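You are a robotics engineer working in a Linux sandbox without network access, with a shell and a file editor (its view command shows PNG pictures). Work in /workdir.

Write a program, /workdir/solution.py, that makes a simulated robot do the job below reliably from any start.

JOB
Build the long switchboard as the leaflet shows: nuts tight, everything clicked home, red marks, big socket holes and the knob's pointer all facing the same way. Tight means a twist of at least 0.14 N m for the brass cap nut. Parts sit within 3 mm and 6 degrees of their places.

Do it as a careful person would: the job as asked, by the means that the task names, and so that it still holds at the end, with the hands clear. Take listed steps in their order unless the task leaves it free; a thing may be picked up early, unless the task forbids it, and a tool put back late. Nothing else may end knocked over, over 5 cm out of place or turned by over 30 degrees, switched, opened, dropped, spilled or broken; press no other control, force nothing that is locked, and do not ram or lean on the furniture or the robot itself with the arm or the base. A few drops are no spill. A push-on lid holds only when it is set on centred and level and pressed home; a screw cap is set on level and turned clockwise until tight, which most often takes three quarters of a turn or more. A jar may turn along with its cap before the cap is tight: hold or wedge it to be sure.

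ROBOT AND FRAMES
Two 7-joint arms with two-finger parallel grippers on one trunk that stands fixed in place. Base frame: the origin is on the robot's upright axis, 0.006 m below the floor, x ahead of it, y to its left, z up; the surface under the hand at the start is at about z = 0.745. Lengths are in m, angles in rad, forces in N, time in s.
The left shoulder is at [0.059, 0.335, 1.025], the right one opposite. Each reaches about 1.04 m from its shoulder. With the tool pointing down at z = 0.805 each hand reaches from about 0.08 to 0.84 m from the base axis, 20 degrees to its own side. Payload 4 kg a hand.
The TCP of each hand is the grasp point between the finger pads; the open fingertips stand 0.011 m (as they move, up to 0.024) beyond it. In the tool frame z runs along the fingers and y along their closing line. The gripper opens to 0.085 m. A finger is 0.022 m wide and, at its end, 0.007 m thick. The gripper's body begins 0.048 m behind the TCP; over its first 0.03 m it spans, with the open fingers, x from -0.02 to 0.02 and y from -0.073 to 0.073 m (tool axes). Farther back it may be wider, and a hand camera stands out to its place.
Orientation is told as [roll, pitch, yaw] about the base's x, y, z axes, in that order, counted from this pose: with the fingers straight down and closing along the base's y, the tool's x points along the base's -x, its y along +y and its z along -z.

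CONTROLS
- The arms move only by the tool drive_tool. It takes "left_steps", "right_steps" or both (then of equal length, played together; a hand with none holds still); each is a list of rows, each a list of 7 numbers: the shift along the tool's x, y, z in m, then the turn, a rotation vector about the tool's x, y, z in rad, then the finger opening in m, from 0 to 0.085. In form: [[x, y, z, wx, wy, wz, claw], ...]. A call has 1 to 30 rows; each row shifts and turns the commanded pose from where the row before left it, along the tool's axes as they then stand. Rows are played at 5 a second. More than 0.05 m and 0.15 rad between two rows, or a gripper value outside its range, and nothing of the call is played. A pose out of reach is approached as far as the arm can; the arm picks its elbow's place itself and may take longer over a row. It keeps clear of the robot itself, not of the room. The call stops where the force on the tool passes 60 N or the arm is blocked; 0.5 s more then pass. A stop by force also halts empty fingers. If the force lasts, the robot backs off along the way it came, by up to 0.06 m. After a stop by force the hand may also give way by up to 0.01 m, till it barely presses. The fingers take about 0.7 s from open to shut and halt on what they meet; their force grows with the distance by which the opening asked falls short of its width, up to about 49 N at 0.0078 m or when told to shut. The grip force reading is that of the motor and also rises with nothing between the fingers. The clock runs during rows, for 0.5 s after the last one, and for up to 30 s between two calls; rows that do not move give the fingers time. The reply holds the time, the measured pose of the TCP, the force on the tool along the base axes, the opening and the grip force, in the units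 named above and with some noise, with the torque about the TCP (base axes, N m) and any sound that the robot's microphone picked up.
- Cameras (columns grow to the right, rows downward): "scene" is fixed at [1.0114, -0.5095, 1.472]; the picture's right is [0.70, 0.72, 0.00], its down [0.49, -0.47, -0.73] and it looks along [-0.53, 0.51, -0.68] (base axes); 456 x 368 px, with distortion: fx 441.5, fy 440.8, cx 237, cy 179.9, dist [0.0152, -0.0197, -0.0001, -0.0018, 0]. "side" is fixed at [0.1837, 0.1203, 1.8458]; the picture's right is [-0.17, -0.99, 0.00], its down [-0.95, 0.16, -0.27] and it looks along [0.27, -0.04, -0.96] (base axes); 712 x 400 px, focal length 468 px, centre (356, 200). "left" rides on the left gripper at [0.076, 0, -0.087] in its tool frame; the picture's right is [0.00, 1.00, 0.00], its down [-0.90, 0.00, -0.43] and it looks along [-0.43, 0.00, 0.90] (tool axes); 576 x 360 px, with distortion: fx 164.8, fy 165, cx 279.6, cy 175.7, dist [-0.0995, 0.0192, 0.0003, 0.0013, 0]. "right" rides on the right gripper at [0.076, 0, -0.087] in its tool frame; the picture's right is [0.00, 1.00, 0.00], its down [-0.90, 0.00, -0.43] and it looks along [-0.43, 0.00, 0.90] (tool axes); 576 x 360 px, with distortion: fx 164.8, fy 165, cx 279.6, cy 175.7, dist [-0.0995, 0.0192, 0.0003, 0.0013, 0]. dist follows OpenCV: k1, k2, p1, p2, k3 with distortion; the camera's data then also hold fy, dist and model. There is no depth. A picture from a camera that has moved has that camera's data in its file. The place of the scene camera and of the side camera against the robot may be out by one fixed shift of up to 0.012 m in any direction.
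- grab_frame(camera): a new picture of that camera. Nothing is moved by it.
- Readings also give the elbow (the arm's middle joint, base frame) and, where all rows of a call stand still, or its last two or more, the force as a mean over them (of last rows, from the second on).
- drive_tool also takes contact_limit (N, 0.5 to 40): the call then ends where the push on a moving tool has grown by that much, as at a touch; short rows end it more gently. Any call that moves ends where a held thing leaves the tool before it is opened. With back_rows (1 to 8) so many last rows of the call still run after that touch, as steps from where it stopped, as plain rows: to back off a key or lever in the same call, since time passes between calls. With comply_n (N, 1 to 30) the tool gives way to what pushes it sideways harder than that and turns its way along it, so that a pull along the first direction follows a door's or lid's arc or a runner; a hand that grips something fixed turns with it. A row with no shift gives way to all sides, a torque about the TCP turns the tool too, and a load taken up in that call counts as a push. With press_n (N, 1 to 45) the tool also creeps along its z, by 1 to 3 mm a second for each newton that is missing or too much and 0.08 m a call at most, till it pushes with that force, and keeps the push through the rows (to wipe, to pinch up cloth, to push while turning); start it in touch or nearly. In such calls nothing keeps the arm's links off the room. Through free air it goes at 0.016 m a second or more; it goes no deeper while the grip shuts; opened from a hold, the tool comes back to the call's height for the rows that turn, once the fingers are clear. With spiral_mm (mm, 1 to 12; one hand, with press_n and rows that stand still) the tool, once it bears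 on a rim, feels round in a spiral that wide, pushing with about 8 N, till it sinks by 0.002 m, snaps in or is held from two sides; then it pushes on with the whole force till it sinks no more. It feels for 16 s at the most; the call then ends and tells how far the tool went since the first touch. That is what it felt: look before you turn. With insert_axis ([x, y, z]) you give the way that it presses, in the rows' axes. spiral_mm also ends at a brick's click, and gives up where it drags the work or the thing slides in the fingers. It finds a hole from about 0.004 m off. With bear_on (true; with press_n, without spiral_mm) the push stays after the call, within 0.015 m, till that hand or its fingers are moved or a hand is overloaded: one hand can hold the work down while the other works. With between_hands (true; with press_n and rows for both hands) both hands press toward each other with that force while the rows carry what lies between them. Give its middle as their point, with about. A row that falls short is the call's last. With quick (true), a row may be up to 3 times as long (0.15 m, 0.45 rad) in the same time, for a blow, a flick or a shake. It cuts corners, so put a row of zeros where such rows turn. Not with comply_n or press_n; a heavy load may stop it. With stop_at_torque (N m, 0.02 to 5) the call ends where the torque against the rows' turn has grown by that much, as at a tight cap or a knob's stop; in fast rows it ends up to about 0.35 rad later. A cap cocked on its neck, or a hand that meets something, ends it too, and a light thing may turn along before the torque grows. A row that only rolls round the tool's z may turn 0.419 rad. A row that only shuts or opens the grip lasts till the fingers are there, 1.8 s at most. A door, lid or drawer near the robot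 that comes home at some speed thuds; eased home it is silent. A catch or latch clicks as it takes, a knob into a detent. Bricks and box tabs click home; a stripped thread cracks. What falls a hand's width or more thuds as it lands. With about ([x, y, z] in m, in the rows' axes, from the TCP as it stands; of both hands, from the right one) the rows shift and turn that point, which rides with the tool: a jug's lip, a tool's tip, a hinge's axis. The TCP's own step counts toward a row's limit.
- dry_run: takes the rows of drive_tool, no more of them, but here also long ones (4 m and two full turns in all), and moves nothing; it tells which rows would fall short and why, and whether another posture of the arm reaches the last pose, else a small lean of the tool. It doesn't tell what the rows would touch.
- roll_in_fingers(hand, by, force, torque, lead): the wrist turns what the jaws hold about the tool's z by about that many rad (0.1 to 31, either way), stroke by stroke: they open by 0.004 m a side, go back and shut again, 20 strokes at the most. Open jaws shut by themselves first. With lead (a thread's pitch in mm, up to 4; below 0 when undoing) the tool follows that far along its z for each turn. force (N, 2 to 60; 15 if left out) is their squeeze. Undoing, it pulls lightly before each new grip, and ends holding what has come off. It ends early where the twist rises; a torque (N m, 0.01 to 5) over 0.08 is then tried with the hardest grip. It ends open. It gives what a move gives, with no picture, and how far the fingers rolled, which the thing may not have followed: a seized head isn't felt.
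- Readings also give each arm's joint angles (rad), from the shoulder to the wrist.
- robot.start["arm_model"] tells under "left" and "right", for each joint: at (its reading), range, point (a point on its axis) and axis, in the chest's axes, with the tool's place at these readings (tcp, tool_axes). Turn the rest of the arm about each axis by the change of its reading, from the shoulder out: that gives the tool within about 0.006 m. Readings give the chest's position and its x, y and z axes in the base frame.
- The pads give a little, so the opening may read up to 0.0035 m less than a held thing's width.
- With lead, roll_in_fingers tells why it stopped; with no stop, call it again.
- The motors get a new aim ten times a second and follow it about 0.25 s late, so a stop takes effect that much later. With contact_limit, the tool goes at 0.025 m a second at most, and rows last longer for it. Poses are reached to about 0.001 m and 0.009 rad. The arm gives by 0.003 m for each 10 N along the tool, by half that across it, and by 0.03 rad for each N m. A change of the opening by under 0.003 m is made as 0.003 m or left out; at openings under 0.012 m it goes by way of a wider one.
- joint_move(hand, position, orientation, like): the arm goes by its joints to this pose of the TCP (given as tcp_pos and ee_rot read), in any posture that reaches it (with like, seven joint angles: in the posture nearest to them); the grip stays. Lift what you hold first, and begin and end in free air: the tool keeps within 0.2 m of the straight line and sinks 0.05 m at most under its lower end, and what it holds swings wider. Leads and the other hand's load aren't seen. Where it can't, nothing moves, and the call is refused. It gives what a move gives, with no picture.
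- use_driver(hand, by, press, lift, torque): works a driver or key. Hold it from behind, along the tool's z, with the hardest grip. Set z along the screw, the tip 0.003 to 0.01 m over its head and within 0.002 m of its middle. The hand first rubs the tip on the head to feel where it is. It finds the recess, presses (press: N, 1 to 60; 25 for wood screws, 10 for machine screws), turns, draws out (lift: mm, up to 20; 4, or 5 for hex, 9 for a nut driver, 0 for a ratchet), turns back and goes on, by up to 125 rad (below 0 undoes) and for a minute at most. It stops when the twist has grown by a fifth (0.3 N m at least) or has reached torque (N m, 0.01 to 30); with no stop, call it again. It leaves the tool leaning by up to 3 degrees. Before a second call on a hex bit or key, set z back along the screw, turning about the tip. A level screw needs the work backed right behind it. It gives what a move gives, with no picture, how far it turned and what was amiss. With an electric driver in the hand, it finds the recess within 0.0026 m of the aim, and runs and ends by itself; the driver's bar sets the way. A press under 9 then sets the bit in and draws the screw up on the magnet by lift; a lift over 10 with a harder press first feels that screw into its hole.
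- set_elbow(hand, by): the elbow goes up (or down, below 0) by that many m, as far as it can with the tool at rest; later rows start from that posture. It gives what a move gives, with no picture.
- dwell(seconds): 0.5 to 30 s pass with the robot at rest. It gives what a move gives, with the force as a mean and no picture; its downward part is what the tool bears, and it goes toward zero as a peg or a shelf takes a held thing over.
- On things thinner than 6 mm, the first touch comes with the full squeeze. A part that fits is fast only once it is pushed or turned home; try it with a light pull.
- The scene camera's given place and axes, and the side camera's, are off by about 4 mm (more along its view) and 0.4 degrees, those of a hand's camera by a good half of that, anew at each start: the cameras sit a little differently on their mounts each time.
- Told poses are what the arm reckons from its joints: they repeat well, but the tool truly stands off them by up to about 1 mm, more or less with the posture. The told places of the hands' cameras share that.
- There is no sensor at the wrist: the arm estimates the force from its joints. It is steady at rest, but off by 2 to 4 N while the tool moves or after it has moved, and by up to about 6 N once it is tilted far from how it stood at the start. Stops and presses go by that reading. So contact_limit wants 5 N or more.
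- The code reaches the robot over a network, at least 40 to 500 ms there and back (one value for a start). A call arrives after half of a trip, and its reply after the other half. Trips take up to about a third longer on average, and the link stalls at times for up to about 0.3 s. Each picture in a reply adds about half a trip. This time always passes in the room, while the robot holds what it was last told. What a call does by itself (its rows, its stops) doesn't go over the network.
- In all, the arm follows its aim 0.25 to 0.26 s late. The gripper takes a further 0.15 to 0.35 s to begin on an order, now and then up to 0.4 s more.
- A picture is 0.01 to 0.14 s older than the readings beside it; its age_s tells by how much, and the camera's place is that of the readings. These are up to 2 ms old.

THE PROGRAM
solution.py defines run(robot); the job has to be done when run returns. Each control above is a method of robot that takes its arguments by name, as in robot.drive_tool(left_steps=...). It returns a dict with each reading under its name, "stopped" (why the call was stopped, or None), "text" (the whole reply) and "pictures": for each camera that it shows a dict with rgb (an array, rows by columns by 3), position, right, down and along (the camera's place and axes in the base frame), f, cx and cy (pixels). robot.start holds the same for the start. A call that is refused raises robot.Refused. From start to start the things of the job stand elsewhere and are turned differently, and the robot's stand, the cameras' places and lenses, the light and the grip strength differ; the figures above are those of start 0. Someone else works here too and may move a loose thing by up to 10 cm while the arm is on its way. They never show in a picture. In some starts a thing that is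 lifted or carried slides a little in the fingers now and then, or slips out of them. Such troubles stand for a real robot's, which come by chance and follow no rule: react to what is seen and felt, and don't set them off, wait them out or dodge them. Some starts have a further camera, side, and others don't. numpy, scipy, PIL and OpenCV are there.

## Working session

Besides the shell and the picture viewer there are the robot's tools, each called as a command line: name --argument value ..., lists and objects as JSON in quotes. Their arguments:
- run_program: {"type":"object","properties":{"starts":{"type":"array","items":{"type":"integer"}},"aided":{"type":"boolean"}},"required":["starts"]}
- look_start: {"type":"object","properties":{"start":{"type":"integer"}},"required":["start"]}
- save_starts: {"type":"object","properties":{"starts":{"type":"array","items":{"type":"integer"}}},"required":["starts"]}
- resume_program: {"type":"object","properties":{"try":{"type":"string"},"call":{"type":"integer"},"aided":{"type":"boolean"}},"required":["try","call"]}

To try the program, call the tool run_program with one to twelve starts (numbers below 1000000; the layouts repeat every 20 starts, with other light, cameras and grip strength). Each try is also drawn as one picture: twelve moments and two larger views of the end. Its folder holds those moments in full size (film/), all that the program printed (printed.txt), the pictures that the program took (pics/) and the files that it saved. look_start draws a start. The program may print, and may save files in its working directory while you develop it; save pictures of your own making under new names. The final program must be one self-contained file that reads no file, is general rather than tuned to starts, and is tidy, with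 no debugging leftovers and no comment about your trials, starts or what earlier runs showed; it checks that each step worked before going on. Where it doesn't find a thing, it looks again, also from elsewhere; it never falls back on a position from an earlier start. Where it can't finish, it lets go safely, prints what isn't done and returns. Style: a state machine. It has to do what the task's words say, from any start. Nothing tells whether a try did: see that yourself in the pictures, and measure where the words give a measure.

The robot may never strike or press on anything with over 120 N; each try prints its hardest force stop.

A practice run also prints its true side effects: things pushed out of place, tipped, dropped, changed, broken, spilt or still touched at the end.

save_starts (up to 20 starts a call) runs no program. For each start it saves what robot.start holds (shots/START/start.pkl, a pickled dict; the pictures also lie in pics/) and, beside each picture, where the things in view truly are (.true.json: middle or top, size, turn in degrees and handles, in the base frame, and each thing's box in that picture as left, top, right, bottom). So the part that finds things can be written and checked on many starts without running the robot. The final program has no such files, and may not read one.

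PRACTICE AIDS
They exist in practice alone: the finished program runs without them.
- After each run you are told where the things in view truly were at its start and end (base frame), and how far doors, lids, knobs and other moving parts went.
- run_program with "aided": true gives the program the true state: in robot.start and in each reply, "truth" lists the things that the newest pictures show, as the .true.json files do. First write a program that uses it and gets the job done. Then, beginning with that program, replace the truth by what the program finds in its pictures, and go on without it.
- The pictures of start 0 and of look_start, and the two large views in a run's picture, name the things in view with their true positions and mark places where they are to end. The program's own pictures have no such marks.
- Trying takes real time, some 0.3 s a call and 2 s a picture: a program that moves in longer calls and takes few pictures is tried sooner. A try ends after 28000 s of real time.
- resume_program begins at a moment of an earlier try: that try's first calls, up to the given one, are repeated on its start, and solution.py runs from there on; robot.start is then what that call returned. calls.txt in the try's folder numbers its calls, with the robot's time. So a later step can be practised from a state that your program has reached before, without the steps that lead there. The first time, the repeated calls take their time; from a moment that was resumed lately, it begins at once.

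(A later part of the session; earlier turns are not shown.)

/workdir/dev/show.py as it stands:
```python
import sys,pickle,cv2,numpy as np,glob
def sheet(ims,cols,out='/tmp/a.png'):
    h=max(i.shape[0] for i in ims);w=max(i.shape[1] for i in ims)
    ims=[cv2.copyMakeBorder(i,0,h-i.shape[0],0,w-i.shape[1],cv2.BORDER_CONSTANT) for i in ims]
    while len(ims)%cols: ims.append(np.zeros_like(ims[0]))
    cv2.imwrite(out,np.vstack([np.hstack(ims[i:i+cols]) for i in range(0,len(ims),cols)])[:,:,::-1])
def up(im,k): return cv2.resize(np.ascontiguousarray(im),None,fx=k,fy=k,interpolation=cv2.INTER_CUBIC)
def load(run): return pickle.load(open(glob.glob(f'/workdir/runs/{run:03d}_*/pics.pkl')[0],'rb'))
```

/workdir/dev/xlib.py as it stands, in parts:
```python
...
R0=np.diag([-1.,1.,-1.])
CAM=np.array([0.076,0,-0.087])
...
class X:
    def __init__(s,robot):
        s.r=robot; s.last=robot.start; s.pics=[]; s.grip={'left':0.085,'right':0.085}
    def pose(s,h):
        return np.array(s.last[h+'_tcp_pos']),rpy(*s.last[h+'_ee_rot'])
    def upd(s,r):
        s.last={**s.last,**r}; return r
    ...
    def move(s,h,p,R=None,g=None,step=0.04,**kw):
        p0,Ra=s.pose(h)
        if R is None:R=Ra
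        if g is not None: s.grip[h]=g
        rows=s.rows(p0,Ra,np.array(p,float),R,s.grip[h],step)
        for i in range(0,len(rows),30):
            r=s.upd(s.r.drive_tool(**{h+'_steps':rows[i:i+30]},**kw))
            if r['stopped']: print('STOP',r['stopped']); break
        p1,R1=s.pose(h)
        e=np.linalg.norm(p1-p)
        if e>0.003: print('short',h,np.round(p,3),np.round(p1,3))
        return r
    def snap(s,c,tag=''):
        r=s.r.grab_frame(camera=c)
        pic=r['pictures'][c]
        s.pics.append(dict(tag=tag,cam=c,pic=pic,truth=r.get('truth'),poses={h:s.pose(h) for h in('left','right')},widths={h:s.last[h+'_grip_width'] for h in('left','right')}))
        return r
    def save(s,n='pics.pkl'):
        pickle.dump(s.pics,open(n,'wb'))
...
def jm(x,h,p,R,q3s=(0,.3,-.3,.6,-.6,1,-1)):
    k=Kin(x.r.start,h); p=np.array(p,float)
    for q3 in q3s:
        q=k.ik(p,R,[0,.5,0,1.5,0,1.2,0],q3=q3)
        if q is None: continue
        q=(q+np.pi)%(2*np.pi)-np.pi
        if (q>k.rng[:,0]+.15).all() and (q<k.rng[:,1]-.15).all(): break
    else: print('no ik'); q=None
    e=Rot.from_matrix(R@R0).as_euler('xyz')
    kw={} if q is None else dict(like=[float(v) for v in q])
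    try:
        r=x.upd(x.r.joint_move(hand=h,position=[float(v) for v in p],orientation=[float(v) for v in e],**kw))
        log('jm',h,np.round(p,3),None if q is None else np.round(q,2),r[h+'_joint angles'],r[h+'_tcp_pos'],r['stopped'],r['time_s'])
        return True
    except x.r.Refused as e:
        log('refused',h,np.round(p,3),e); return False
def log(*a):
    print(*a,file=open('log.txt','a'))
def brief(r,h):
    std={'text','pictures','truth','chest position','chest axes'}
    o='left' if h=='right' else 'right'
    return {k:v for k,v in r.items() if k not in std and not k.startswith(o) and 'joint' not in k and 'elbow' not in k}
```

```bash
cd /workdir; cut -c1-420 runs/004_start0/log.txt | sed "s/left_//g; s/'//g" | sed 's/stopped in row.*got//' ; cd dev; python3 -c "
from show import *
P=load(4)
sheet([up(p['pic']['rgb'][::-1,::-1][110:,90:-90],1.6) for p in P if p['tag'] in('leaf','close')],3)
sheet([up(p['pic']['rgb'][:,100:-100],2) for p in P if p['tag'] in('hand')],2,'/tmp/b.png')
"
```

```text
jm left [0.41 0.3  0.9 ] [-0.16  0.32 -0.3   2.03  0.13  0.81  2.84] [-0.175, 0.323, -0.326, 2.028, 0.143, 0.812, 2.826] [0.4098, 0.2995, 0.8992] None 72.5
{stopped: None, time_s: 76.2, tcp_pos: [0.3952, 0.3007, 0.7904], ee_rot: [0.002, -0.002, 0.082], ft_force: [-0.3, 2.0, 0.8], mean force: [-0.32, 1.98, 0.72], torque: [-0.34, -0.06, -0.03], grip_width: 0.0851, grip_force: 0.0}
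0.085 {stopped: "", time_s: 80.7, tcp_pos: [0.395, 0.3001, 0.7678], ee_rot: [0.002, 0.0, 0.089], ft_force: [-3.8, 1.2, 0.5], torque: [-0.04, -0.49, 0.12], grip_width: 0.0851, grip_force: 0.5, stopped in row 14 (l
{stopped: None, time_s: 82.1, tcp_pos: [0.3952, 0.3, 0.7679], ee_rot: [0.002, 0.0, 0.089], ft_force: [-3.6, 0.9, 0.0], mean force: [-3.64, 0.87, 0.02], torque: [-0.02, -0.48, 0.12], grip_width: 0.0851, grip_force: 0.1}
{stopped: None, time_s: 86.3, tcp_pos: [0.3954, 0.3004, 0.7901], ee_rot: [0.002, 0.0, 0.091], ft_force: [-3.2, -0.4, -0.1], mean force: [-3.09, -0.37, -0.15], torque: [0.0, -0.47, -0.06], grip_width: 0.0704, grip_force: 0.1}
0.07 {stopped: "", time_s: 90.2, tcp_pos: [0.3956, 0.2999, 0.7732], ee_rot: [0.002, 0.0, 0.091], ft_force: [-1.5, 2.8, 2.2], torque: [-0.44, -0.2, 0.12], grip_width: 0.0704, grip_force: 0.2, stopped in row 12 (le
{stopped: None, time_s: 91.7, tcp_pos: [0.3956, 0.2998, 0.7733], ee_rot: [0.002, -0.002, 0.091], ft_force: [-1.6, 2.7, 1.8], mean force: [-1.49, 2.79, 1.69], torque: [-0.4, -0.21, 0.11], grip_width: 0.0704, grip_force: 0.0}
{stopped: None, time_s: 96.3, tcp_pos: [0.3955, 0.2996, 0.7893], ee_rot: [0.002, 0.0, 0.091], ft_force: [-0.7, 0.3, 1.3], mean force: [-0.6, 0.41, 1.31], torque: [-0.26, -0.07, 0.04], grip_width: 0.055, grip_force: 0.0}
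0.055 {stopped: "", time_s: 99.8, tcp_pos: [0.3959, 0.3001, 0.777], ee_rot: [0.002, 0.0, 0.091], ft_force: [-1.4, 1.8, 1.9], torque: [-0.28, -0.19, 0.17], grip_width: 0.055, grip_force: 0.4, stopped in row 9 (left
{stopped: None, time_s: 101.2, tcp_pos: [0.3959, 0.3, 0.777], ee_rot: [0.002, 0.0, 0.091], ft_force: [-1.4, 1.5, 1.7], mean force: [-1.44, 1.55, 1.66], torque: [-0.29, -0.17, 0.18], grip_width: 0.055, grip_force: 0.6}
{stopped: None, time_s: 105.4, tcp_pos: [0.3954, 0.2991, 0.7906], ee_rot: [0.002, 0.0, 0.091], ft_force: [-0.7, 2.2, -1.6], mean force: [-0.75, 2.16, -1.45], torque: [-0.38, -0.1, -0.1], grip_width: 0.0403, grip_force: 0.1}
0.04 {stopped: "", time_s: 108.6, tcp_pos: [0.3947, 0.2998, 0.7793], ee_rot: [0.002, 0.0, 0.091], ft_force: [-0.6, 0.2, 0.7], torque: [-0.01, -0.05, 0.1], grip_width: 0.0403, grip_force: 0.1, stopped in row 8 (lef
{stopped: None, time_s: 110.1, tcp_pos: [0.3948, 0.2998, 0.7793], ee_rot: [0.002, 0.0, 0.091], ft_force: [-0.7, 0.2, 0.2], mean force: [-0.57, 0.09, 0.19], torque: [0.0, -0.06, 0.1], grip_width: 0.0403, grip_force: 0.1}
{stopped: None, time_s: 114.2, tcp_pos: [0.3952, 0.299, 0.7902], ee_rot: [0.002, -0.002, 0.091], ft_force: [-4.2, 0.4, -0.8], mean force: [-4.13, 0.42, -0.81], torque: [-0.11, -0.51, -0.06], grip_width: 0.0205, grip_force: 0.1}
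0.02 {stopped: "", time_s: 117.2, tcp_pos: [0.395, 0.2994, 0.7814], ee_rot: [0.002, 0.0, 0.091], ft_force: [-3.6, 2.6, 0.8], torque: [-0.44, -0.49, 0.23], grip_width: 0.0205, grip_force: 0.1, stopped in row 6 (lef
{stopped: None, time_s: 118.6, tcp_pos: [0.3953, 0.2994, 0.7814], ee_rot: [0.002, 0.0, 0.091], ft_force: [-3.2, 2.2, 0.1], mean force: [-3.18, 2.19, 0.16], torque: [-0.41, -0.51, 0.26], grip_width: 0.0205, grip_force: 0.1}
{stopped: None, time_s: 122.8, tcp_pos: [0.3958, 0.3001, 0.789], ee_rot: [0.002, -0.002, 0.091], ft_force: [-2.6, 3.1, -1.1], mean force: [-2.5, 3.19, -1.0], torque: [-0.54, -0.36, -0.07], grip_width: 0.0, grip_force: 35.7}
0.0 {stopped: "", time_s: 125.8, tcp_pos: [0.3942, 0.2996, 0.7808], ee_rot: [0.002, -0.002, 0.091], ft_force: [-1.9, 0.6, -0.1], torque: [-0.01, -0.25, 0.33], grip_width: 0.0, grip_force: 35.6, stopped in row 7 (l
{stopped: None, time_s: 127.2, tcp_pos: [0.3943, 0.2997, 0.7808], ee_rot: [0.002, -0.002, 0.091], ft_force: [-1.9, 0.8, -0.6], mean force: [-1.92, 0.76, -0.53], torque: [0.0, -0.26, 0.32], grip_width: 0.0, grip_force: 36.2}
jm left [0.42 0.1  1.  ] [0.57 0.32 0.   1.62 0.   1.2  2.58] [0.546, 0.328, -0.024, 1.611, 0.007, 1.208, 2.567] [0.42, 0.1, 1.0005] None 133.6
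refused right [ 0.42 -0.05  1.05] it found no way there; nothing moved
jm left [0.42 0.1  1.  ] [ 0.57  0.33  0.    1.62  0.    1.2  -2.14] [0.6, 0.323, 0.045, 1.62, -0.014, 1.197, -2.117] [0.4205, 0.1, 0.9997] None 149.4
jm left [0.42 0.14 1.  ] [ 0.48  0.28 -0.    1.68  0.    1.18  1.09] [0.489, 0.278, 0.007, 1.682, 0.0, 1.178, 1.087] [0.4203, 0.1403, 1.0004] None 164.8
```

View /tmp/a.png

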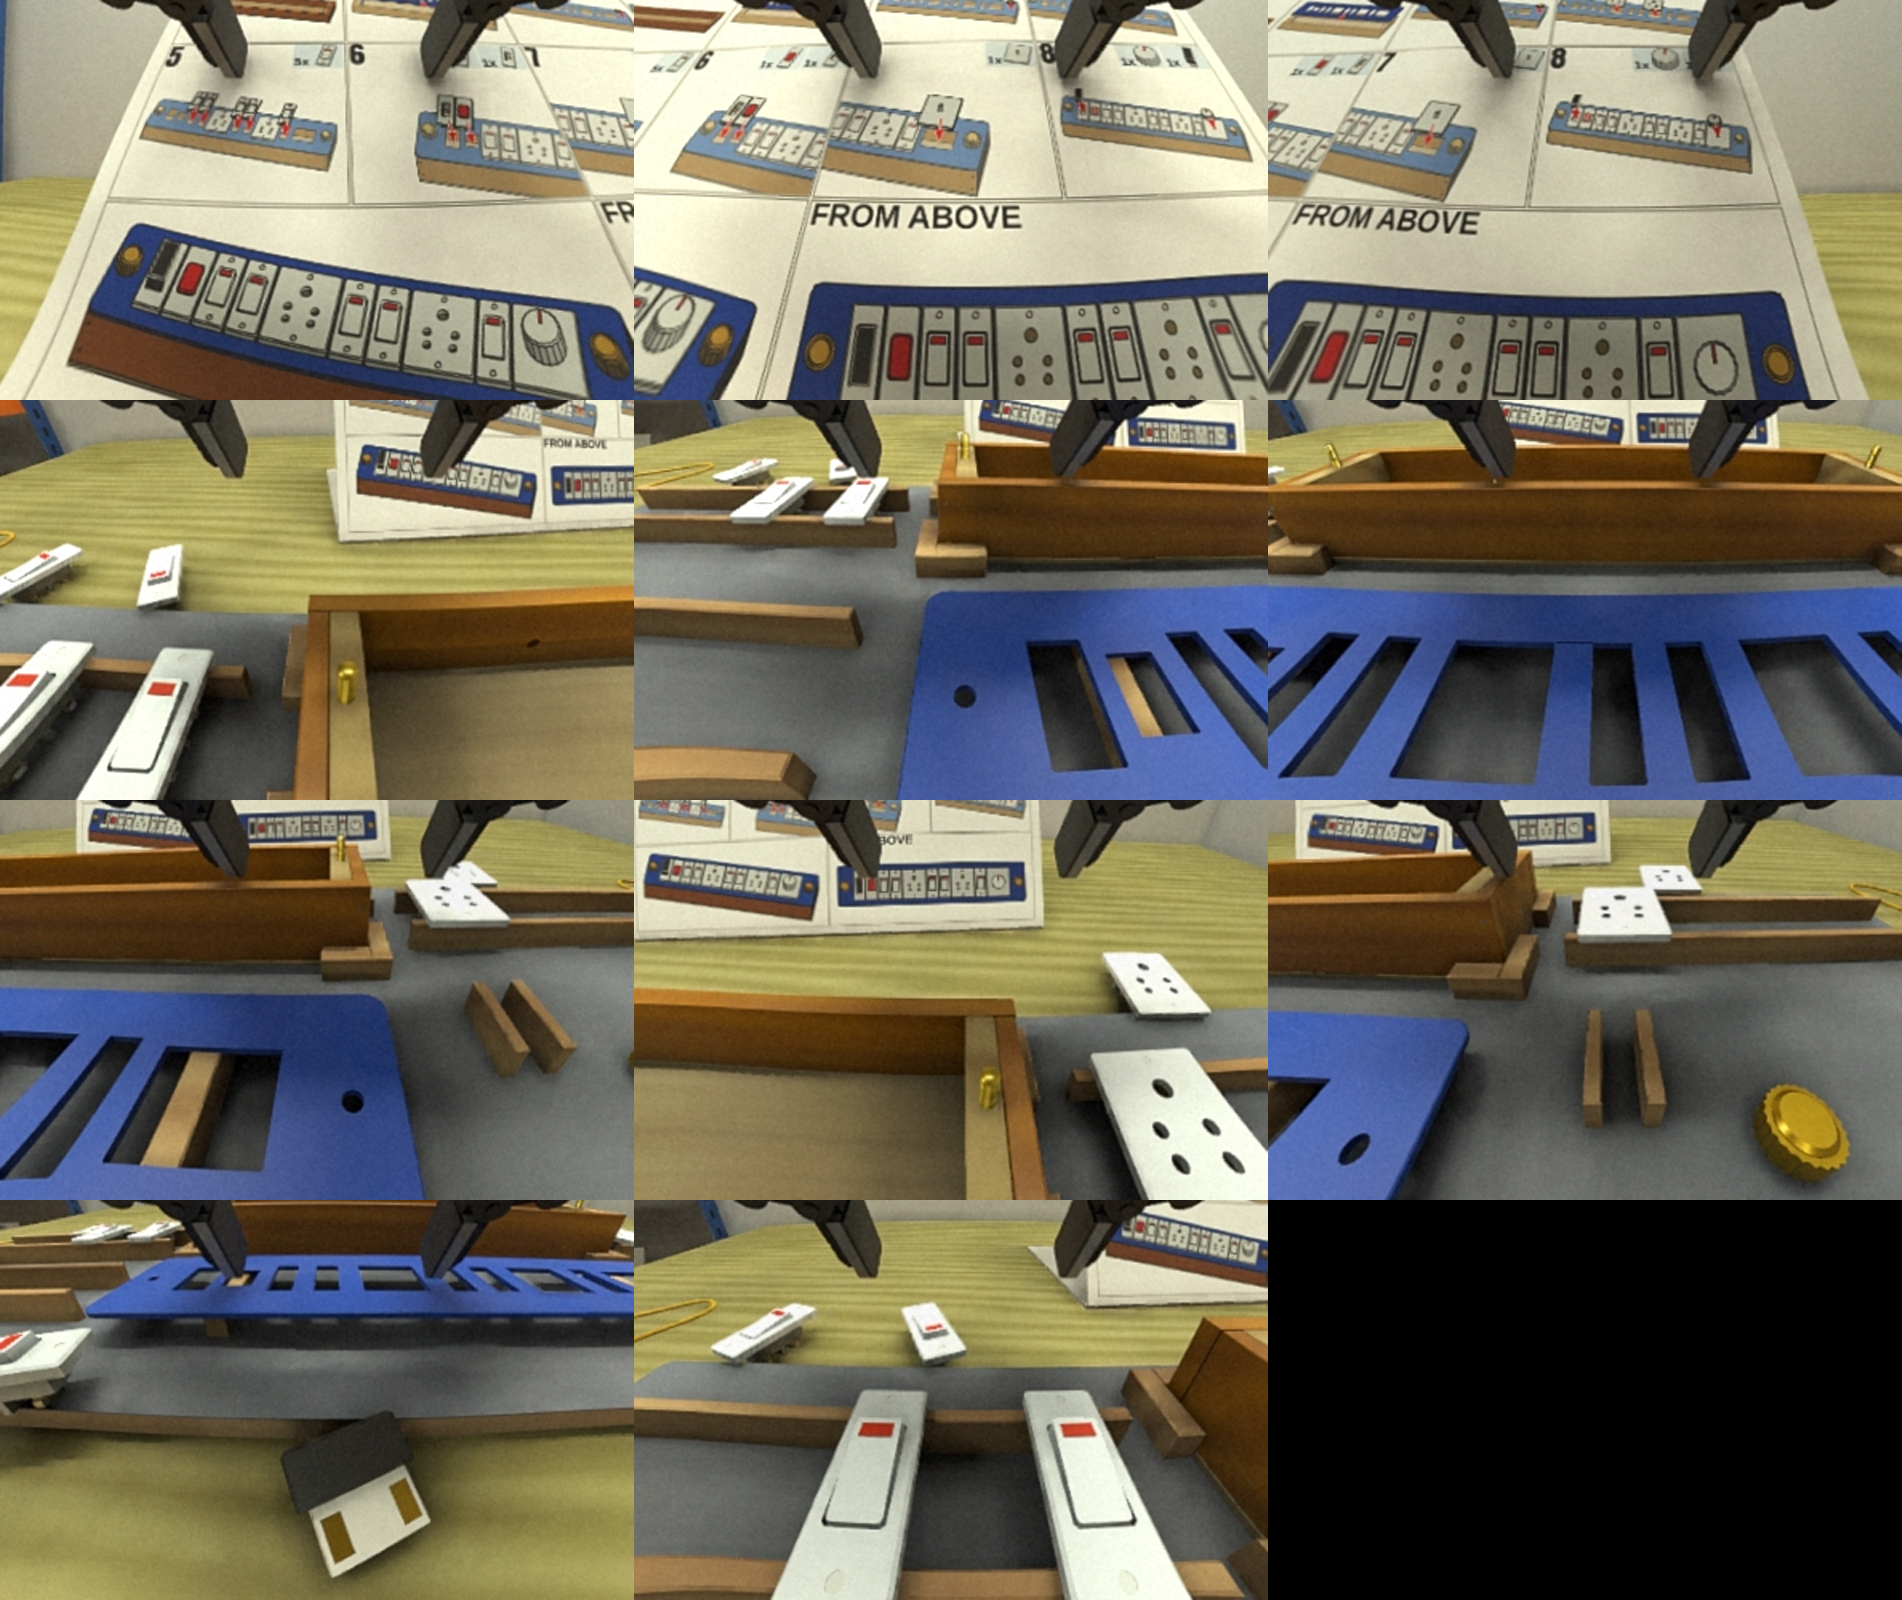

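View /tmp/b.png

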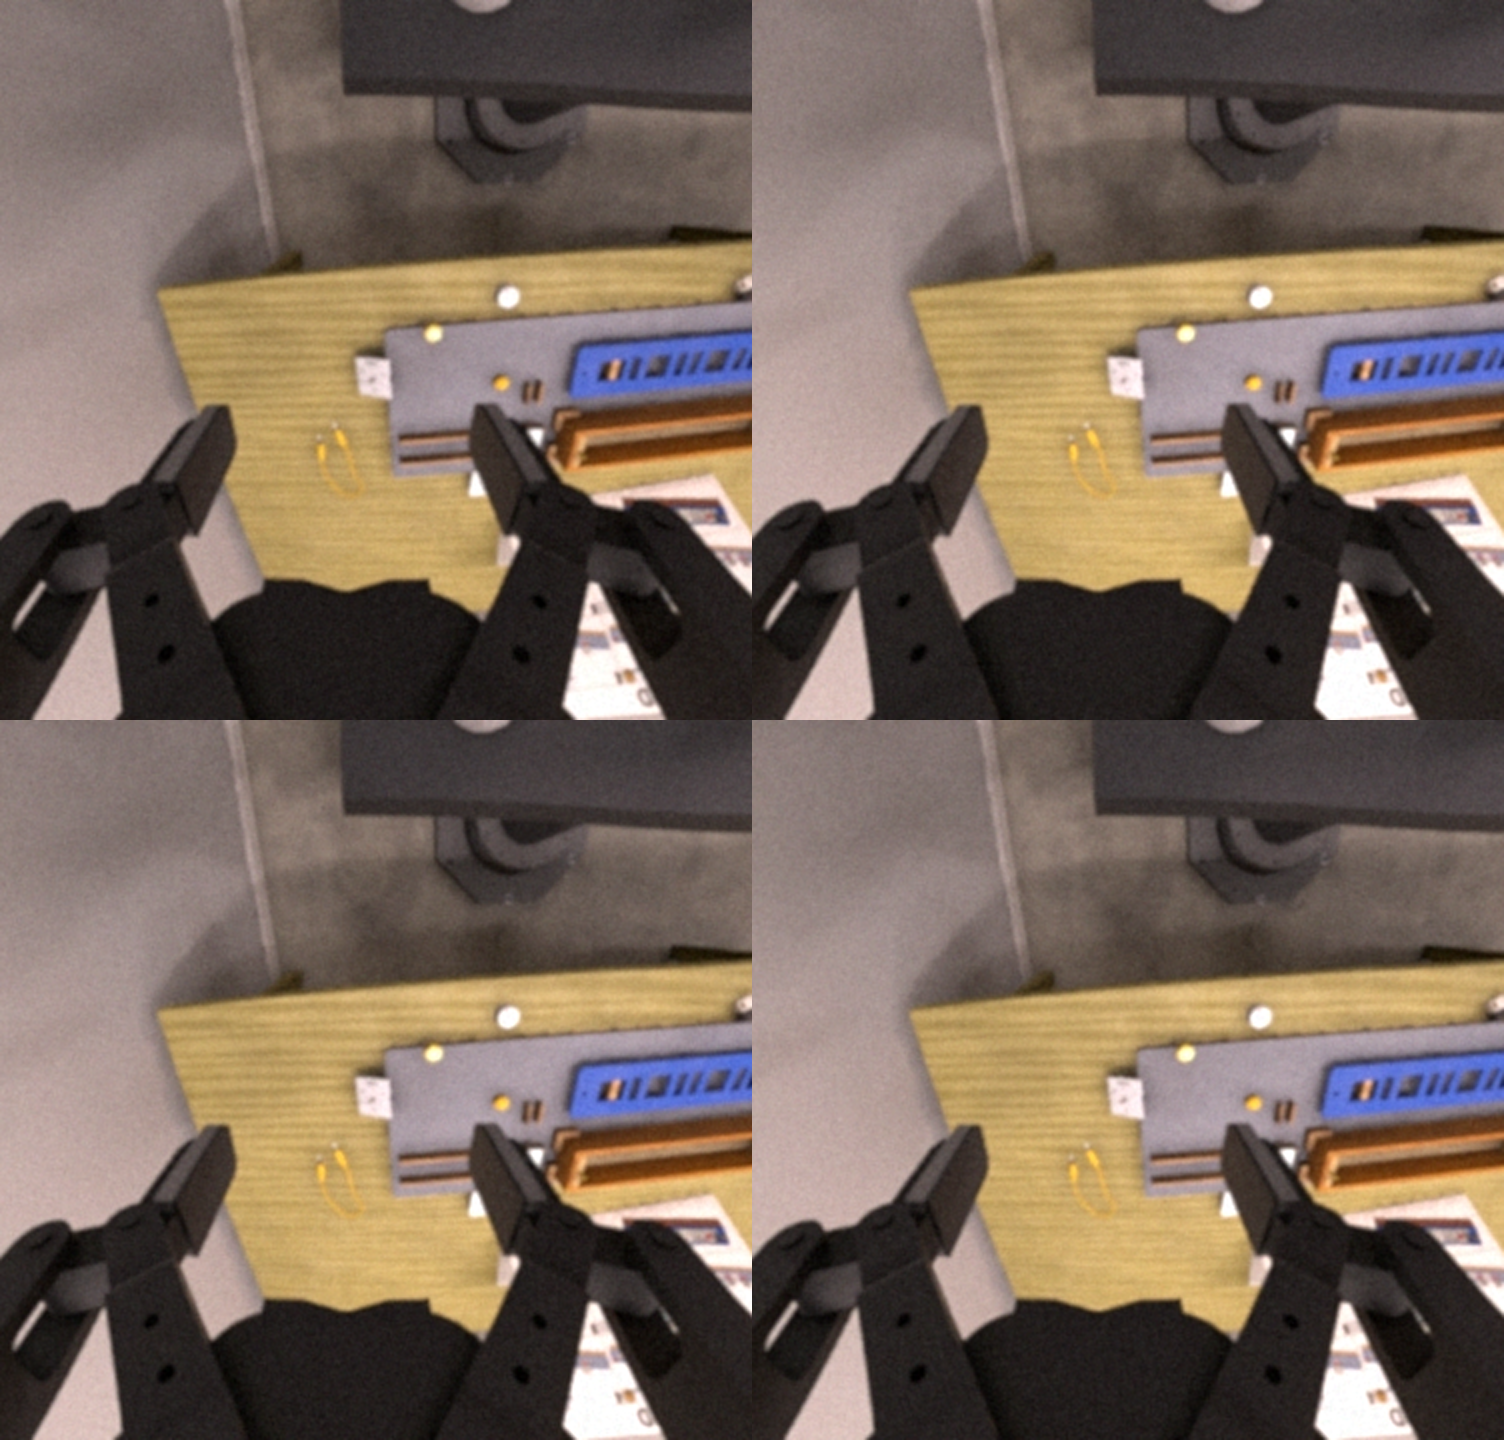

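```bash
cd /workdir; python3 - <<'E'
s=open('dev/xlib.py').read()
s=s.replace("s.pics=[];","s.pics=[]; s.cmd={};")
s=s.replace("        p0,Ra=s.pose(h)\n        if R","        p0,Ra=s.cmd.get(h) or s.pose(h)\n        if R")
s=s.replace("print('STOP',r['stopped']); break","log('STOP',r['stopped']); break")
s=s.replace("        p1,R1=s.pose(h)\n","        p1,R1=s.pose(h)\n        s.cmd[h]=None if r['stopped'] else (np.array(p,float),R)\n")
s=s.replace("print('short',h,np.round(p,3),np.round(p1,3))","log('short',h,np.round(p,3),brief(r,h))")
s=s.replace("        return True\n","        x.cmd[h]=None\n        return True\n")
s+='''
def tip(w): return 0.0108+np.sqrt(0.0571**2-(w/2-0.005)**2)-0.043
def Rx(d): return Rot.from_euler('x',d,degrees=True).as_matrix()
def Ry(d): return Rot.from_euler('y',d,degrees=True).as_matrix()
def Rz(d): return Rot.from_euler('z',d,degrees=True).as_matrix()
def grip(x,h,g):
    x.grip[h]=g
    return x.upd(x.r.drive_tool(**{h+'_steps':[[0,0,0,0,0,0,g]]*2}))
'''
open('dev/xlib.py','w').write(s)
E
cat > dev/e3.py <<'E'
def run(robot):
    x=X(robot); D=np.radians; t0=time.time()
    S=np.array([0.47,0.0,1.08])
    jobs=[('left','switch',[0.553,0.297,0.772],-85,0.055),('left','holder',[0.42,0.473,0.757],136-180,0.055),('left','lamp',[0.486,0.415,0.773],87-180,0.055),
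          ('right','socket',[0.684,-0.247,0.757],92,0.055),('right','fan',[0.487,-0.426,0.762],96,0.055),('right','knob',[0.385,-0.267,0.754],90,0.026),('right','nut',[0.428,-0.356,0.763],90,0.019)]
    try:
        for h,name,p,yaw,w in jobs:
            o='right' if h=='left' else 'left'; sg=1 if h=='left' else -1
            p=np.array(p)+[0,0,tip(w)]
            if name in('switch','socket'):
                x.move(o,[0.42,-sg*0.3,1.05],Rz(sg*90)@R0 if name=='socket' else None)
                jm(x,o,[0.42,-sg*0.3,1.05],Rz(sg*90)@R0)
                jm(x,h,p+[0,0,0.1],Rz(yaw)@R0)
            R=Rz(yaw)@R0
            x.move(h,p+[0,0,0.1],R,g=0.075); x.snap(h,name+'_far')
            x.move(h,p+[0,0,0.03],R); x.snap(h,name+'_near')
            x.move(h,p,step=0.01)
            r=grip(x,h,0); log(name,brief(r,h))
            x.move(h,p+[0,0,0.1]); x.snap(h,name+'_held')
            base=Rz(-sg*90)@R0
            for a,b,rolls in ((70,45,(0,90,135,180)),(100,90,(180,))):
                Rc=Rx(sg*a)@Rz(sg*90)@R0
                al=Rc@np.array([-np.sin(D(25 if b<80 else 10)),0,np.cos(D(25 if b<80 else 10))])
                for ro in rolls:
                    Rh=Rx(-sg*b)@base@Rz(sg*ro)
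                    if ro==rolls[0]: x.move(o,S-al*0.09-Rc@CAM,Rc)
                    x.move(h,S-Rh[:,2]*tip(w),Rh)
                    if ro==rolls[0]: x.move(o,S-al*0.06-Rc@CAM,Rc)
                    x.snap(o,name+'_studio')
            x.move(o,S-al*0.2-Rc@CAM,Rc)
            x.move(h,S+[0,sg*0.02,-0.07],base@Rz(sg*90))
            if name=='switch':
                x.snap(o,'hand'); x.move(h,S+[0,sg*0.02,-0.07],base@Rz(sg*180)); x.snap(o,'hand');x.move(h,S+[0,sg*0.05,-0.07],base); x.snap(o,'hand')
            x.move(h,p+[0,0,0.1],R); x.move(h,p+[0,0,0.001],step=0.02); grip(x,h,0.075); x.move(h,p+[0,0,0.1])
            log('t',time.time()-t0,x.last['time_s'])
    finally:
        x.save()
E
cat dev/xlib.py dev/e3.py > solution.py
```

```text
(no output)
```

run_program --starts '[0]' --aided true

```text
start 0: the program ran to its end; ended at 414 s after 207 calls; force stops 2, the hardest at 78 N; side effects: none; picture: runs/005_start0/film.png
truly, at the start (base frame, m): long cover plate middle [0.468, 0.011, 0.772], turned -85.0 degrees; brass cap nut middle [0.428, -0.356, 0.764], turned -80.0 degrees; brass cap nut middle [0.499, -0.259, 0.764], turned -59.0 degrees; clip-in socket middle [0.596, -0.209, 0.769], turned -85.0 degrees; clip-in socket middle [0.684, -0.247, 0.756], turned -88.0 degrees; clip-in switch middle [0.643, 0.302, 0.757], turned 118.0 degrees; clip-in switch middle [0.633, 0.397, 0.757], turned -106.0 degrees; clip-in switch middle [0.553, 0.297, 0.771], turned -85.0 degrees; clip-in switch middle [0.558, 0.244, 0.771], turned -85.0 degrees; clip-in switch middle [0.38, 0.179, 0.769], turned -159.0 degrees; fuse holder middle [0.42, 0.473, 0.756], turned 136.0 degrees; pilot lamp module middle [0.486, 0.415, 0.769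], turned 87.0 degrees; fan speed module middle [0.487, -0.426, 0.768], turned -84.0 degrees; fuse carrier middle [0.367, 0.062, 0.756], turned -160.0 degrees; fan speed knob middle [0.385, -0.267, 0.753], turned 111.0 degrees; long varnished back box middle [0.577, 0.02, 0.786], turned -85.0 degrees
truly, at the end (base frame, m): long cover plate middle [0.46, 0.012, 0.772], turned -86.0 degrees; brass cap nut middle [0.427, -0.354, 0.764], turned -68.0 degrees; brass cap nut middle [0.487, -0.258, 0.764], turned -60.0 degrees; clip-in socket middle [0.585, -0.209, 0.769], turned -86.0 degrees; clip-in socket middle [0.578, -0.09, 0.771], turned 11.0 degrees; clip-in switch middle [0.643, 0.302, 0.757], turned 118.0 degrees; clip-in switch middle [0.633, 0.397, 0.757], turned -106.0 degrees; clip-in switch middle [0.549, 0.298, 0.771], turned -86.0 degrees; clip-in switch middle [0.554, 0.244, 0.771], turned -86.0 degrees; clip-in switch middle [0.375, 0.182, 0.769], turned -160.0 degrees; fuse holder middle [0.417, 0.468, 0.756], turned 136.0 degrees; pilot lamp module middle [0.49, 0.363, 0.775], turned -97.0 degrees; fan speed module middle [0.498, -0.435, 0.762], turned -84.0 degrees; fuse carrier middle [0.359, 0.067, 0.752], turned -158.0 degrees; fan speed knob middle [0.384, -0.267, 0.753], turned 110.0 degrees; yellow link plug middle [0.594, -0.476, 0.75], turned 109.0 degrees
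```

```bash
cd /workdir; sed "s/left_//g; s/right_//g; s/'//g" runs/005_start0/log.txt | cut -c1-400 | head -50
```

```text
jm right [ 0.42 -0.3   1.05] [ 0.08  0.14  0.    1.7  -0.    1.31 -1.65] [0.037, 0.14, -0.056, 1.695, 0.012, 1.307, -1.66] [0.4198, -0.2999, 1.0499] None 16.1
jm left [0.553 0.297 0.892] [ 0.06  0.58  0.    1.57  0.    0.98 -1.72] [0.07, 0.585, 0.009, 1.569, -0.003, 0.99, -1.716] [0.5529, 0.2972, 0.8927] None 29.4
switch {stopped: None, time_s: 38.5, tcp_pos: [0.5534, 0.2969, 0.792], ee_rot: [0.005, -0.004, -1.479], ft_force: [-2.0, 0.7, 1.6], mean force: [-2.05, 0.64, 1.7], torque: [-0.17, -0.51, -0.06], grip_width: 0.0547, grip_force: 48.5}
short left [0.47  0.014 1.094] {stopped: None, time_s: 47.2, tcp_pos: [0.4711, 0.0163, 1.0923], ee_rot: [0.002, -0.794, -1.571], ft_force: [0.0, 7.7, -4.3], torque: [-0.82, 0.21, 0.25], grip_width: 0.0547, grip_force: 48.5}
short right [0.47  0.048 1.116] {stopped: None, time_s: 48.4, tcp_pos: [0.4761, 0.031, 1.1164], ee_rot: [-0.007, -1.213, 1.565], ft_force: [-2.3, -29.2, 1.3], torque: [0.3, -0.05, 0.63], grip_width: 0.0867, grip_force: 5.8}
short left [0.47  0.014 1.094] {stopped: None, time_s: 52.4, tcp_pos: [0.4886, 0.0392, 1.0862], ee_rot: [0.801, -0.012, -3.085], ft_force: [16.8, 35.1, -10.4], torque: [-1.58, 0.83, 0.6], grip_width: 0.0544, grip_force: 48.3}
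short left [0.47  0.014 1.094] {stopped: None, time_s: 55.2, tcp_pos: [0.4748, 0.0183, 1.095], ee_rot: [0.616, 0.532, 2.534], ft_force: [8.0, 10.9, 0.2], torque: [-0.67, 0.55, -0.29], grip_width: 0.0547, grip_force: 48.3}
STOP stopped in row 6 (left hand): the arm was blocked (hand on the other arm); the commanded pose is now the measured one
short left [0.47  0.014 1.094] {stopped: stopped in row 6 (left hand): the arm was blocked (hand on the other arm); the commanded pose is now the measured one, time_s: 58.1, tcp_pos: [0.473, 0.0117, 1.0976], ee_rot: [0.452, 0.683, 2.168], ft_force: [5.4, 2.6, 2.3], torque: [-0.33, 0.43, -0.03], grip_width: 0.0547, grip_force: 47.5, stops so far: 1, stopped in row 6 (left hand): the arm was blocked
short right [ 0.47  -0.012  1.139] {stopped: None, time_s: 60.6, tcp_pos: [0.4557, -0.0155, 1.1459], ee_rot: [-2.475, -1.37, -2.36], ft_force: [2.6, 0.6, -1.4], torque: [0.65, -0.33, 0.74], grip_width: 0.0851, grip_force: 0.1, stops so far: 1}
short right [0.47  0.016 1.149] {stopped: None, time_s: 64.1, tcp_pos: [0.4574, 0.0126, 1.1559], ee_rot: [-2.475, -1.367, -2.358], ft_force: [1.1, 0.0, -2.1], torque: [0.74, -0.32, 0.6], grip_width: 0.0851, grip_force: 0.1, stops so far: 1}
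short right [ 0.47  -0.115  1.102] {stopped: None, time_s: 66.6, tcp_pos: [0.4468, -0.1196, 1.1097], ee_rot: [-2.48, -1.368, -2.355], ft_force: [2.4, -0.2, -1.8], torque: [0.61, -0.47, 0.67], grip_width: 0.0851, grip_force: 0.0, stops so far: 1}
t 105.63393640518188 91.0
holder {stopped: None, time_s: 100.4, tcp_pos: [0.4184, 0.4735, 0.7784], ee_rot: [0.002, -0.002, -0.766], ft_force: [-2.2, 0.6, 0.3], mean force: [-2.1, 0.57, 0.37], torque: [-0.18, -0.11, 0.21], grip_width: 0.0547, grip_force: 48.7, stops so far: 1}
short right [0.47  0.018 1.114] {stopped: None, time_s: 104.4, tcp_pos: [0.4633, 0.013, 1.1199], ee_rot: [-0.335, -1.194, 1.752], ft_force: [2.0, -0.6, -1.1], torque: [0.39, -0.22, 0.45], grip_width: 0.0851, grip_force: 0.1, stops so far: 1}
short left [0.47  0.014 1.094] {stopped: None, time_s: 108.0, tcp_pos: [0.4718, 0.0168, 1.0936], ee_rot: [0.009, -0.788, -1.583], ft_force: [3.6, 8.8, -2.9], torque: [-0.36, 0.38, -0.18], grip_width: 0.0547, grip_force: 48.3, stops so far: 1}
short right [0.47  0.048 1.116] {stopped: None, time_s: 109.1, tcp_pos: [0.4665, 0.0305, 1.1219], ee_rot: [-0.316, -1.185, 1.75], ft_force: [-6.0, -26.5, 2.7], torque: [0.43, 0.05, 1.59], grip_width: 0.0851, grip_force: 0.2, stops so far: 1}
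STOP stopped in row 12 (left hand): the arm was blocked (hand on the other arm); the commanded pose is now the measured one
short left [0.47  0.014 1.094] {stopped: stopped in row 12 (left hand): the arm was blocked (hand on the other arm); the commanded pose is now the measured one, time_s: 113.7, tcp_pos: [0.5102, 0.0407, 1.0873], ee_rot: [0.806, -0.019, -3.039], ft_force: [5.4, 3.8, -0.8], torque: [-0.43, 0.25, 0.5], grip_width: 0.0544, grip_force: 48.3, stops so far: 2, stopped in row 12 (left hand): the arm was bl
STOP stopped in row 7 (left hand): the arm was blocked (hand on the other arm); the commanded pose is now the measured one
short left [0.47  0.014 1.094] {stopped: stopped in row 7 (left hand): the arm was blocked (hand on the other arm); the commanded pose is now the measured one, time_s: 117.2, tcp_pos: [0.5087, 0.0341, 1.0991], ee_rot: [0.609, 0.553, 2.595], ft_force: [9.4, 9.1, -1.1], torque: [-0.36, 0.25, 0.24], grip_width: 0.0544, grip_force: 47.8, stops so far: 3, stopped in row 7 (left hand): the arm was block
short left [0.47  0.014 1.094] {stopped: None, time_s: 120.1, tcp_pos: [0.4642, 0.0093, 1.0963], ee_rot: [-0.005, 0.786, 1.559], ft_force: [1.5, 5.3, 2.1], torque: [-0.25, 0.21, 0.01], grip_width: 0.0544, grip_force: 48.0, stops so far: 3}
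short right [ 0.47  -0.012  1.139] {stopped: None, time_s: 122.6, tcp_pos: [0.428, -0.0278, 1.1424], ee_rot: [-2.382, -1.356, -2.483], ft_force: [2.1, 0.6, -1.0], torque: [0.67, -0.27, 0.55], grip_width: 0.0851, grip_force: 0.1, stops so far: 3}
short left [0.47 0.02 1.08] {stopped: None, time_s: 124.8, tcp_pos: [0.4627, 0.0157, 1.0811], ee_rot: [-1.297, 1.567, 0.271], ft_force: [-0.7, 3.7, 1.8], torque: [0.42, 0.09, 0.57], grip_width: 0.0544, grip_force: 48.8, stops so far: 3}
short right [0.47  0.016 1.149] {stopped: None, time_s: 125.9, tcp_pos: [0.4305, 0.0008, 1.152], ee_rot: [-2.4, -1.354, -2.466], ft_force: [2.1, -0.5, -0.9], torque: [0.49, -0.5, 0.66], grip_width: 0.0851, grip_force: 0.0, stops so far: 3}
short right [ 0.47  -0.115  1.102] {stopped: None, time_s: 128.3, tcp_pos: [0.4159, -0.1312, 1.1063], ee_rot: [-2.398, -1.354, -2.473], ft_force: [1.6, -0.2, -0.8], torque: [0.55, -0.54, 0.67], grip_width: 0.0851, grip_force: 0.0, stops so far: 3}
short left [0.47 0.02 1.01] {stopped: None, time_s: 133.4, tcp_pos: [0.4631, 0.0153, 1.0112], ee_rot: [-0.007, 0.005, 3.137], ft_force: [-3.4, 0.0, -0.6], torque: [-0.1, -0.58, 0.14], grip_width: 0.0544, grip_force: 48.6, stops so far: 3}
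short left [0.42  0.473 0.877] {stopped: None, time_s: 137.8, tcp_pos: [0.4162, 0.4696, 0.88], ee_rot: [0.003, 0.0, -0.777], ft_force: [-0.8, 1.8, -0.6], torque: [-0.45, -0.2, -0.01], grip_width: 0.0544, grip_force: 48.5, stops so far: 3}
short left [0.42  0.473 0.778] {stopped: None, time_s: 139.7, tcp_pos: [0.4166, 0.4699, 0.7813], ee_rot: [0.004, 0.0, -0.778], ft_force: [-2.9, 2.0, 0.1], torque: [-0.46, -0.49, 0.14], grip_width: 0.0544, grip_force: 47.7, stops so far: 3}
short left [0.42  0.473 0.877] {stopped: None, time_s: 143.1, tcp_pos: [0.4161, 0.4697, 0.8808], ee_rot: [0.007, -0.002, -0.77], ft_force: [-1.0, 1.2, 0.8], torque: [-0.4, -0.15, -0.21], grip_width: 0.0749, grip_force: 0.0, stops so far: 3}
t 185.6195125579834 143.1
short left [0.486 0.415 0.893] {stopped: None, time_s: 145.4, tcp_pos: [0.4819, 0.4105, 0.8956], ee_rot: [-0.003, 0.007, -1.63], ft_force: [-3.2, 3.4, 0.4], torque: [-0.54, -0.33, 0.07], grip_width: 0.0749, grip_force: 0.0, stops so far: 3}
short left [0.486 0.415 0.823] {stopped: None, time_s: 147.4, tcp_pos: [0.482, 0.4114, 0.826], ee_rot: [-0.004, 0.007, -1.626], ft_force: [-1.4, 3.1, -2.0], torque: [-0.58, -0.06, -0.04], grip_width: 0.0749, grip_force: 0.0, stops so far: 3}
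short left [0.486 0.415 0.793] {stopped: None, time_s: 150.0, tcp_pos: [0.4818, 0.4111, 0.7956], ee_rot: [-0.004, 0.007, -1.626], ft_force: [-2.0, 2.3, -0.5], torque: [-0.28, -0.41, 0.12], grip_width: 0.0749, grip_force: 0.1, stops so far: 3}
lamp {stopped: None, time_s: 152.3, tcp_pos: [0.4821, 0.4116, 0.7958], ee_rot: [0.001, 0.0, -1.625], ft_force: [-1.6, 2.6, 0.8], mean force: [-2.14, 2.6, 0.78], torque: [-0.31, -0.02, 0.15], grip_width: 0.0, grip_force: 34.5, stops so far: 3}
short left [0.486 0.415 0.893] {stopped: None, time_s: 154.1, tcp_pos: [0.482, 0.4105, 0.8964], ee_rot: [0.001, 0.007, -1.632], ft_force: [-1.6, 0.5, -0.8], torque: [-0.14, -0.21, -0.19], grip_width: 0.0, grip_force: 35.3, stops so far: 3}
short right [0.47  0.018 1.114] {stopped: None, time_s: 156.6, tcp_pos: [0.4366, 0.0008, 1.1172], ee_rot: [-0.389, -1.18, 1.771], ft_force: [1.5, -0.5, -1.4], torque: [0.58, -0.16, 0.58], grip_width: 0.0851, grip_force: 0.1, stops so far: 3}
short left [0.47  0.014 1.094] {stopped: None, time_s: 160.7, tcp_pos: [0.4637, 0.0101, 1.0943], ee_rot: [-0.002, -0.776, -1.579], ft_force: [1.4, 4.2, -0.1], torque: [-0.6, 0.31, 0.01], grip_width: 0.0, grip_force: 34.9, stops so far: 3}
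short right [0.47  0.048 1.116] {stopped: None, time_s: 161.9, tcp_pos: [0.4457, 0.0245, 1.119], ee_rot: [-0.391, -1.176, 1.747], ft_force: [2.5, -11.7, -0.1], torque: [0.59, -0.13, -0.07], grip_width: 0.0864, grip_force: 5.2, stops so far: 3}
short left [0.47  0.014 1.094] {stopped: None, time_s: 166.0, tcp_pos: [0.4759, 0.0232, 1.0901], ee_rot: [0.789, -0.014, -3.122], ft_force: [16.6, 18.4, -9.3], torque: [-1.27, 1.03, 0.05], grip_width: 0.0, grip_force: 35.2, stops so far: 3}
short left [0.47  0.014 1.094] {stopped: None, time_s: 168.8, tcp_pos: [0.4787, 0.0222, 1.0952], ee_rot: [0.628, 0.513, 2.552], ft_force: [21.7, 16.0, -0.4], torque: [-0.97, 1.07, -0.06], grip_width: 0.0, grip_force: 35.7, stops so far: 3}
short right [ 0.47  -0.012  1.139] {stopped: None, time_s: 174.1, tcp_pos: [0.4277, -0.027, 1.1424], ee_rot: [-2.389, -1.354, -2.478], ft_force: [2.0, 0.1, -0.7], torque: [0.52, -0.22, 0.62], grip_width: 0.0851, grip_force: 0.1, stops so far: 3}
short left [0.47 0.02 1.08] {stopped: None, time_s: 177.2, tcp_pos: [0.4635, 0.0155, 1.0805], ee_rot: [-0.021, 1.564, 1.541], ft_force: [1.5, 4.1, 4.0], torque: [0.59, 0.15, 0.05], grip_width: 0.0, grip_force: 35.2, stops so far: 3}
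short right [0.47  0.016 1.149] {stopped: None, time_s: 178.4, tcp_pos: [0.4313, 0.0006, 1.1519], ee_rot: [-2.402, -1.355, -2.466], ft_force: [2.0, -0.3, -1.5], torque: [0.68, -0.52, 0.57], grip_width: 0.0851, grip_force: 0.1, stops so far: 3}
short right [ 0.47  -0.115  1.102] {stopped: None, time_s: 180.8, tcp_pos: [0.415, -0.1312, 1.1065], ee_rot: [-2.404, -1.355, -2.468], ft_force: [1.6, 0.7, -0.7], torque: [0.69, -0.29, 0.66], grip_width: 0.0851, grip_force: 0.0, stops so far: 3}
short left [0.47 0.02 1.01] {stopped: None, time_s: 185.7, tcp_pos: [0.4629, 0.0157, 1.0113], ee_rot: [-0.01, 0.004, 3.135], ft_force: [-2.0, 2.1, 2.8], torque: [-0.29, -0.43, 0.14], grip_width: 0.0, grip_force: 34.9, stops so far: 3}
short left [0.486 0.415 0.893] {stopped: None, time_s: 189.6, tcp_pos: [0.4821, 0.4105, 0.8963], ee_rot: [0.002, 0.004, -1.63], ft_force: [-1.5, 0.5, 0.6], torque: [-0.09, -0.33, 0.04], grip_width: 0.0, grip_force: 35.4, stops so far: 3}
short left [0.486 0.415 0.794] {stopped: None, time_s: 191.6, tcp_pos: [0.4817, 0.411, 0.7973], ee_rot: [0.0, 0.004, -1.63], ft_force: [-2.6, 0.9, -0.5], torque: [-0.3, -0.41, 0.18], grip_width: 0.0, grip_force: 35.8, stops so far: 3}
short left [0.486 0.415 0.893] {stopped: None, time_s: 195.5, tcp_pos: [0.482, 0.4113, 0.8963], ee_rot: [0.003, 0.004, -1.63], ft_force: [-2.2, 2.6, 1.2], torque: [-0.49, -0.41, -0.11], grip_width: 0.0752, grip_force: 0.0, stops so far: 3}
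t 240.49694919586182 195.5
```

```bash
cd /workdir; grep -E "^(socket|fan|knob|nut|STOP|t )" runs/005_start0/log.txt | sed "s/left_//g; s/right_//g; s/'//g" | cut -c1-260 | tail -22; cd dev; python3 -c "
from show import *
P=load(5)
ims=[]
for p in P:
    if p['tag'].endswith('studio') and not p['tag'].startswith('lamp'):
        ims.append(up(p['pic']['rgb'][40:290,130:430],1.25))
sheet(ims,5)
sheet([up(p['pic']['rgb'],1.1) for p in P if p['tag']=='hand'],3,'/tmp/b.png')
"
```

```text
STOP stopped in row 6 (left hand): the arm was blocked (hand on the other arm); the commanded pose is now the measured one
t 105.63393640518188 91.0
STOP stopped in row 12 (left hand): the arm was blocked (hand on the other arm); the commanded pose is now the measured one
STOP stopped in row 7 (left hand): the arm was blocked (hand on the other arm); the commanded pose is now the measured one
t 185.6195125579834 143.1
t 240.49694919586182 195.5
socket {stopped: None, time_s: 216.7, tcp_pos: [0.6842, -0.2472, 0.7775], ee_rot: [0.002, 0.0, 1.604], ft_force: [-0.3, 0.4, -0.2], mean force: [-0.15, 0.26, -0.34], torque: [0.16, -0.11, 0.06], grip_width: 0.0547, grip_force: 48.9, stops so far: 3}
STOP stopped in row 4 (right hand): the force on the tool passed its limit at 78 N (the readings are from after the stop) (hand on the other arm); the commanded pose is now the measured one
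STOP stopped in row 6 (right hand): the force on the tool passed its limit at 72 N (the readings are from after the stop) (hand on the other arm); the commanded pose is now the measured one
STOP stopped in row 6 (left hand): the arm was blocked (hand on the other arm); the commanded pose is now the measured one
t 321.546138048172 259.1
fan {stopped: None, time_s: 269.8, tcp_pos: [0.4868, -0.425, 0.7805], ee_rot: [0.002, -0.005, 1.67], ft_force: [0.1, -0.3, 1.4], mean force: [-0.29, -0.05, 1.05], torque: [0.17, -0.06, 0.11], grip_width: 0.0346, grip_force: 48.7, stops so far: 6, the hardest a
STOP stopped in row 6 (right hand): the arm was blocked (hand on the other arm); the commanded pose is now the measured one
t 398.1723322868347 311.6
knob {stopped: None, time_s: 321.2, tcp_pos: [0.3859, -0.268, 0.781], ee_rot: [-0.003, -0.002, 1.573], ft_force: [0.3, 0.8, 4.2], mean force: [0.6, 1.12, 2.05], torque: [-0.04, -0.27, 0.02], grip_width: 0.0256, grip_force: 48.6, stops so far: 7, the hardest at
t 462.2938303947449 362.7
nut {stopped: None, time_s: 371.1, tcp_pos: [0.4261, -0.3557, 0.7877], ee_rot: [0.002, 0.0, 1.571], ft_force: [-0.8, 0.4, 0.8], mean force: [-1.08, 0.63, 1.07], torque: [0.2, -0.21, 0.18], grip_width: 0.0176, grip_force: 48.8, stops so far: 7, the hardest at 7
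t 536.0060336589813 413.9
```

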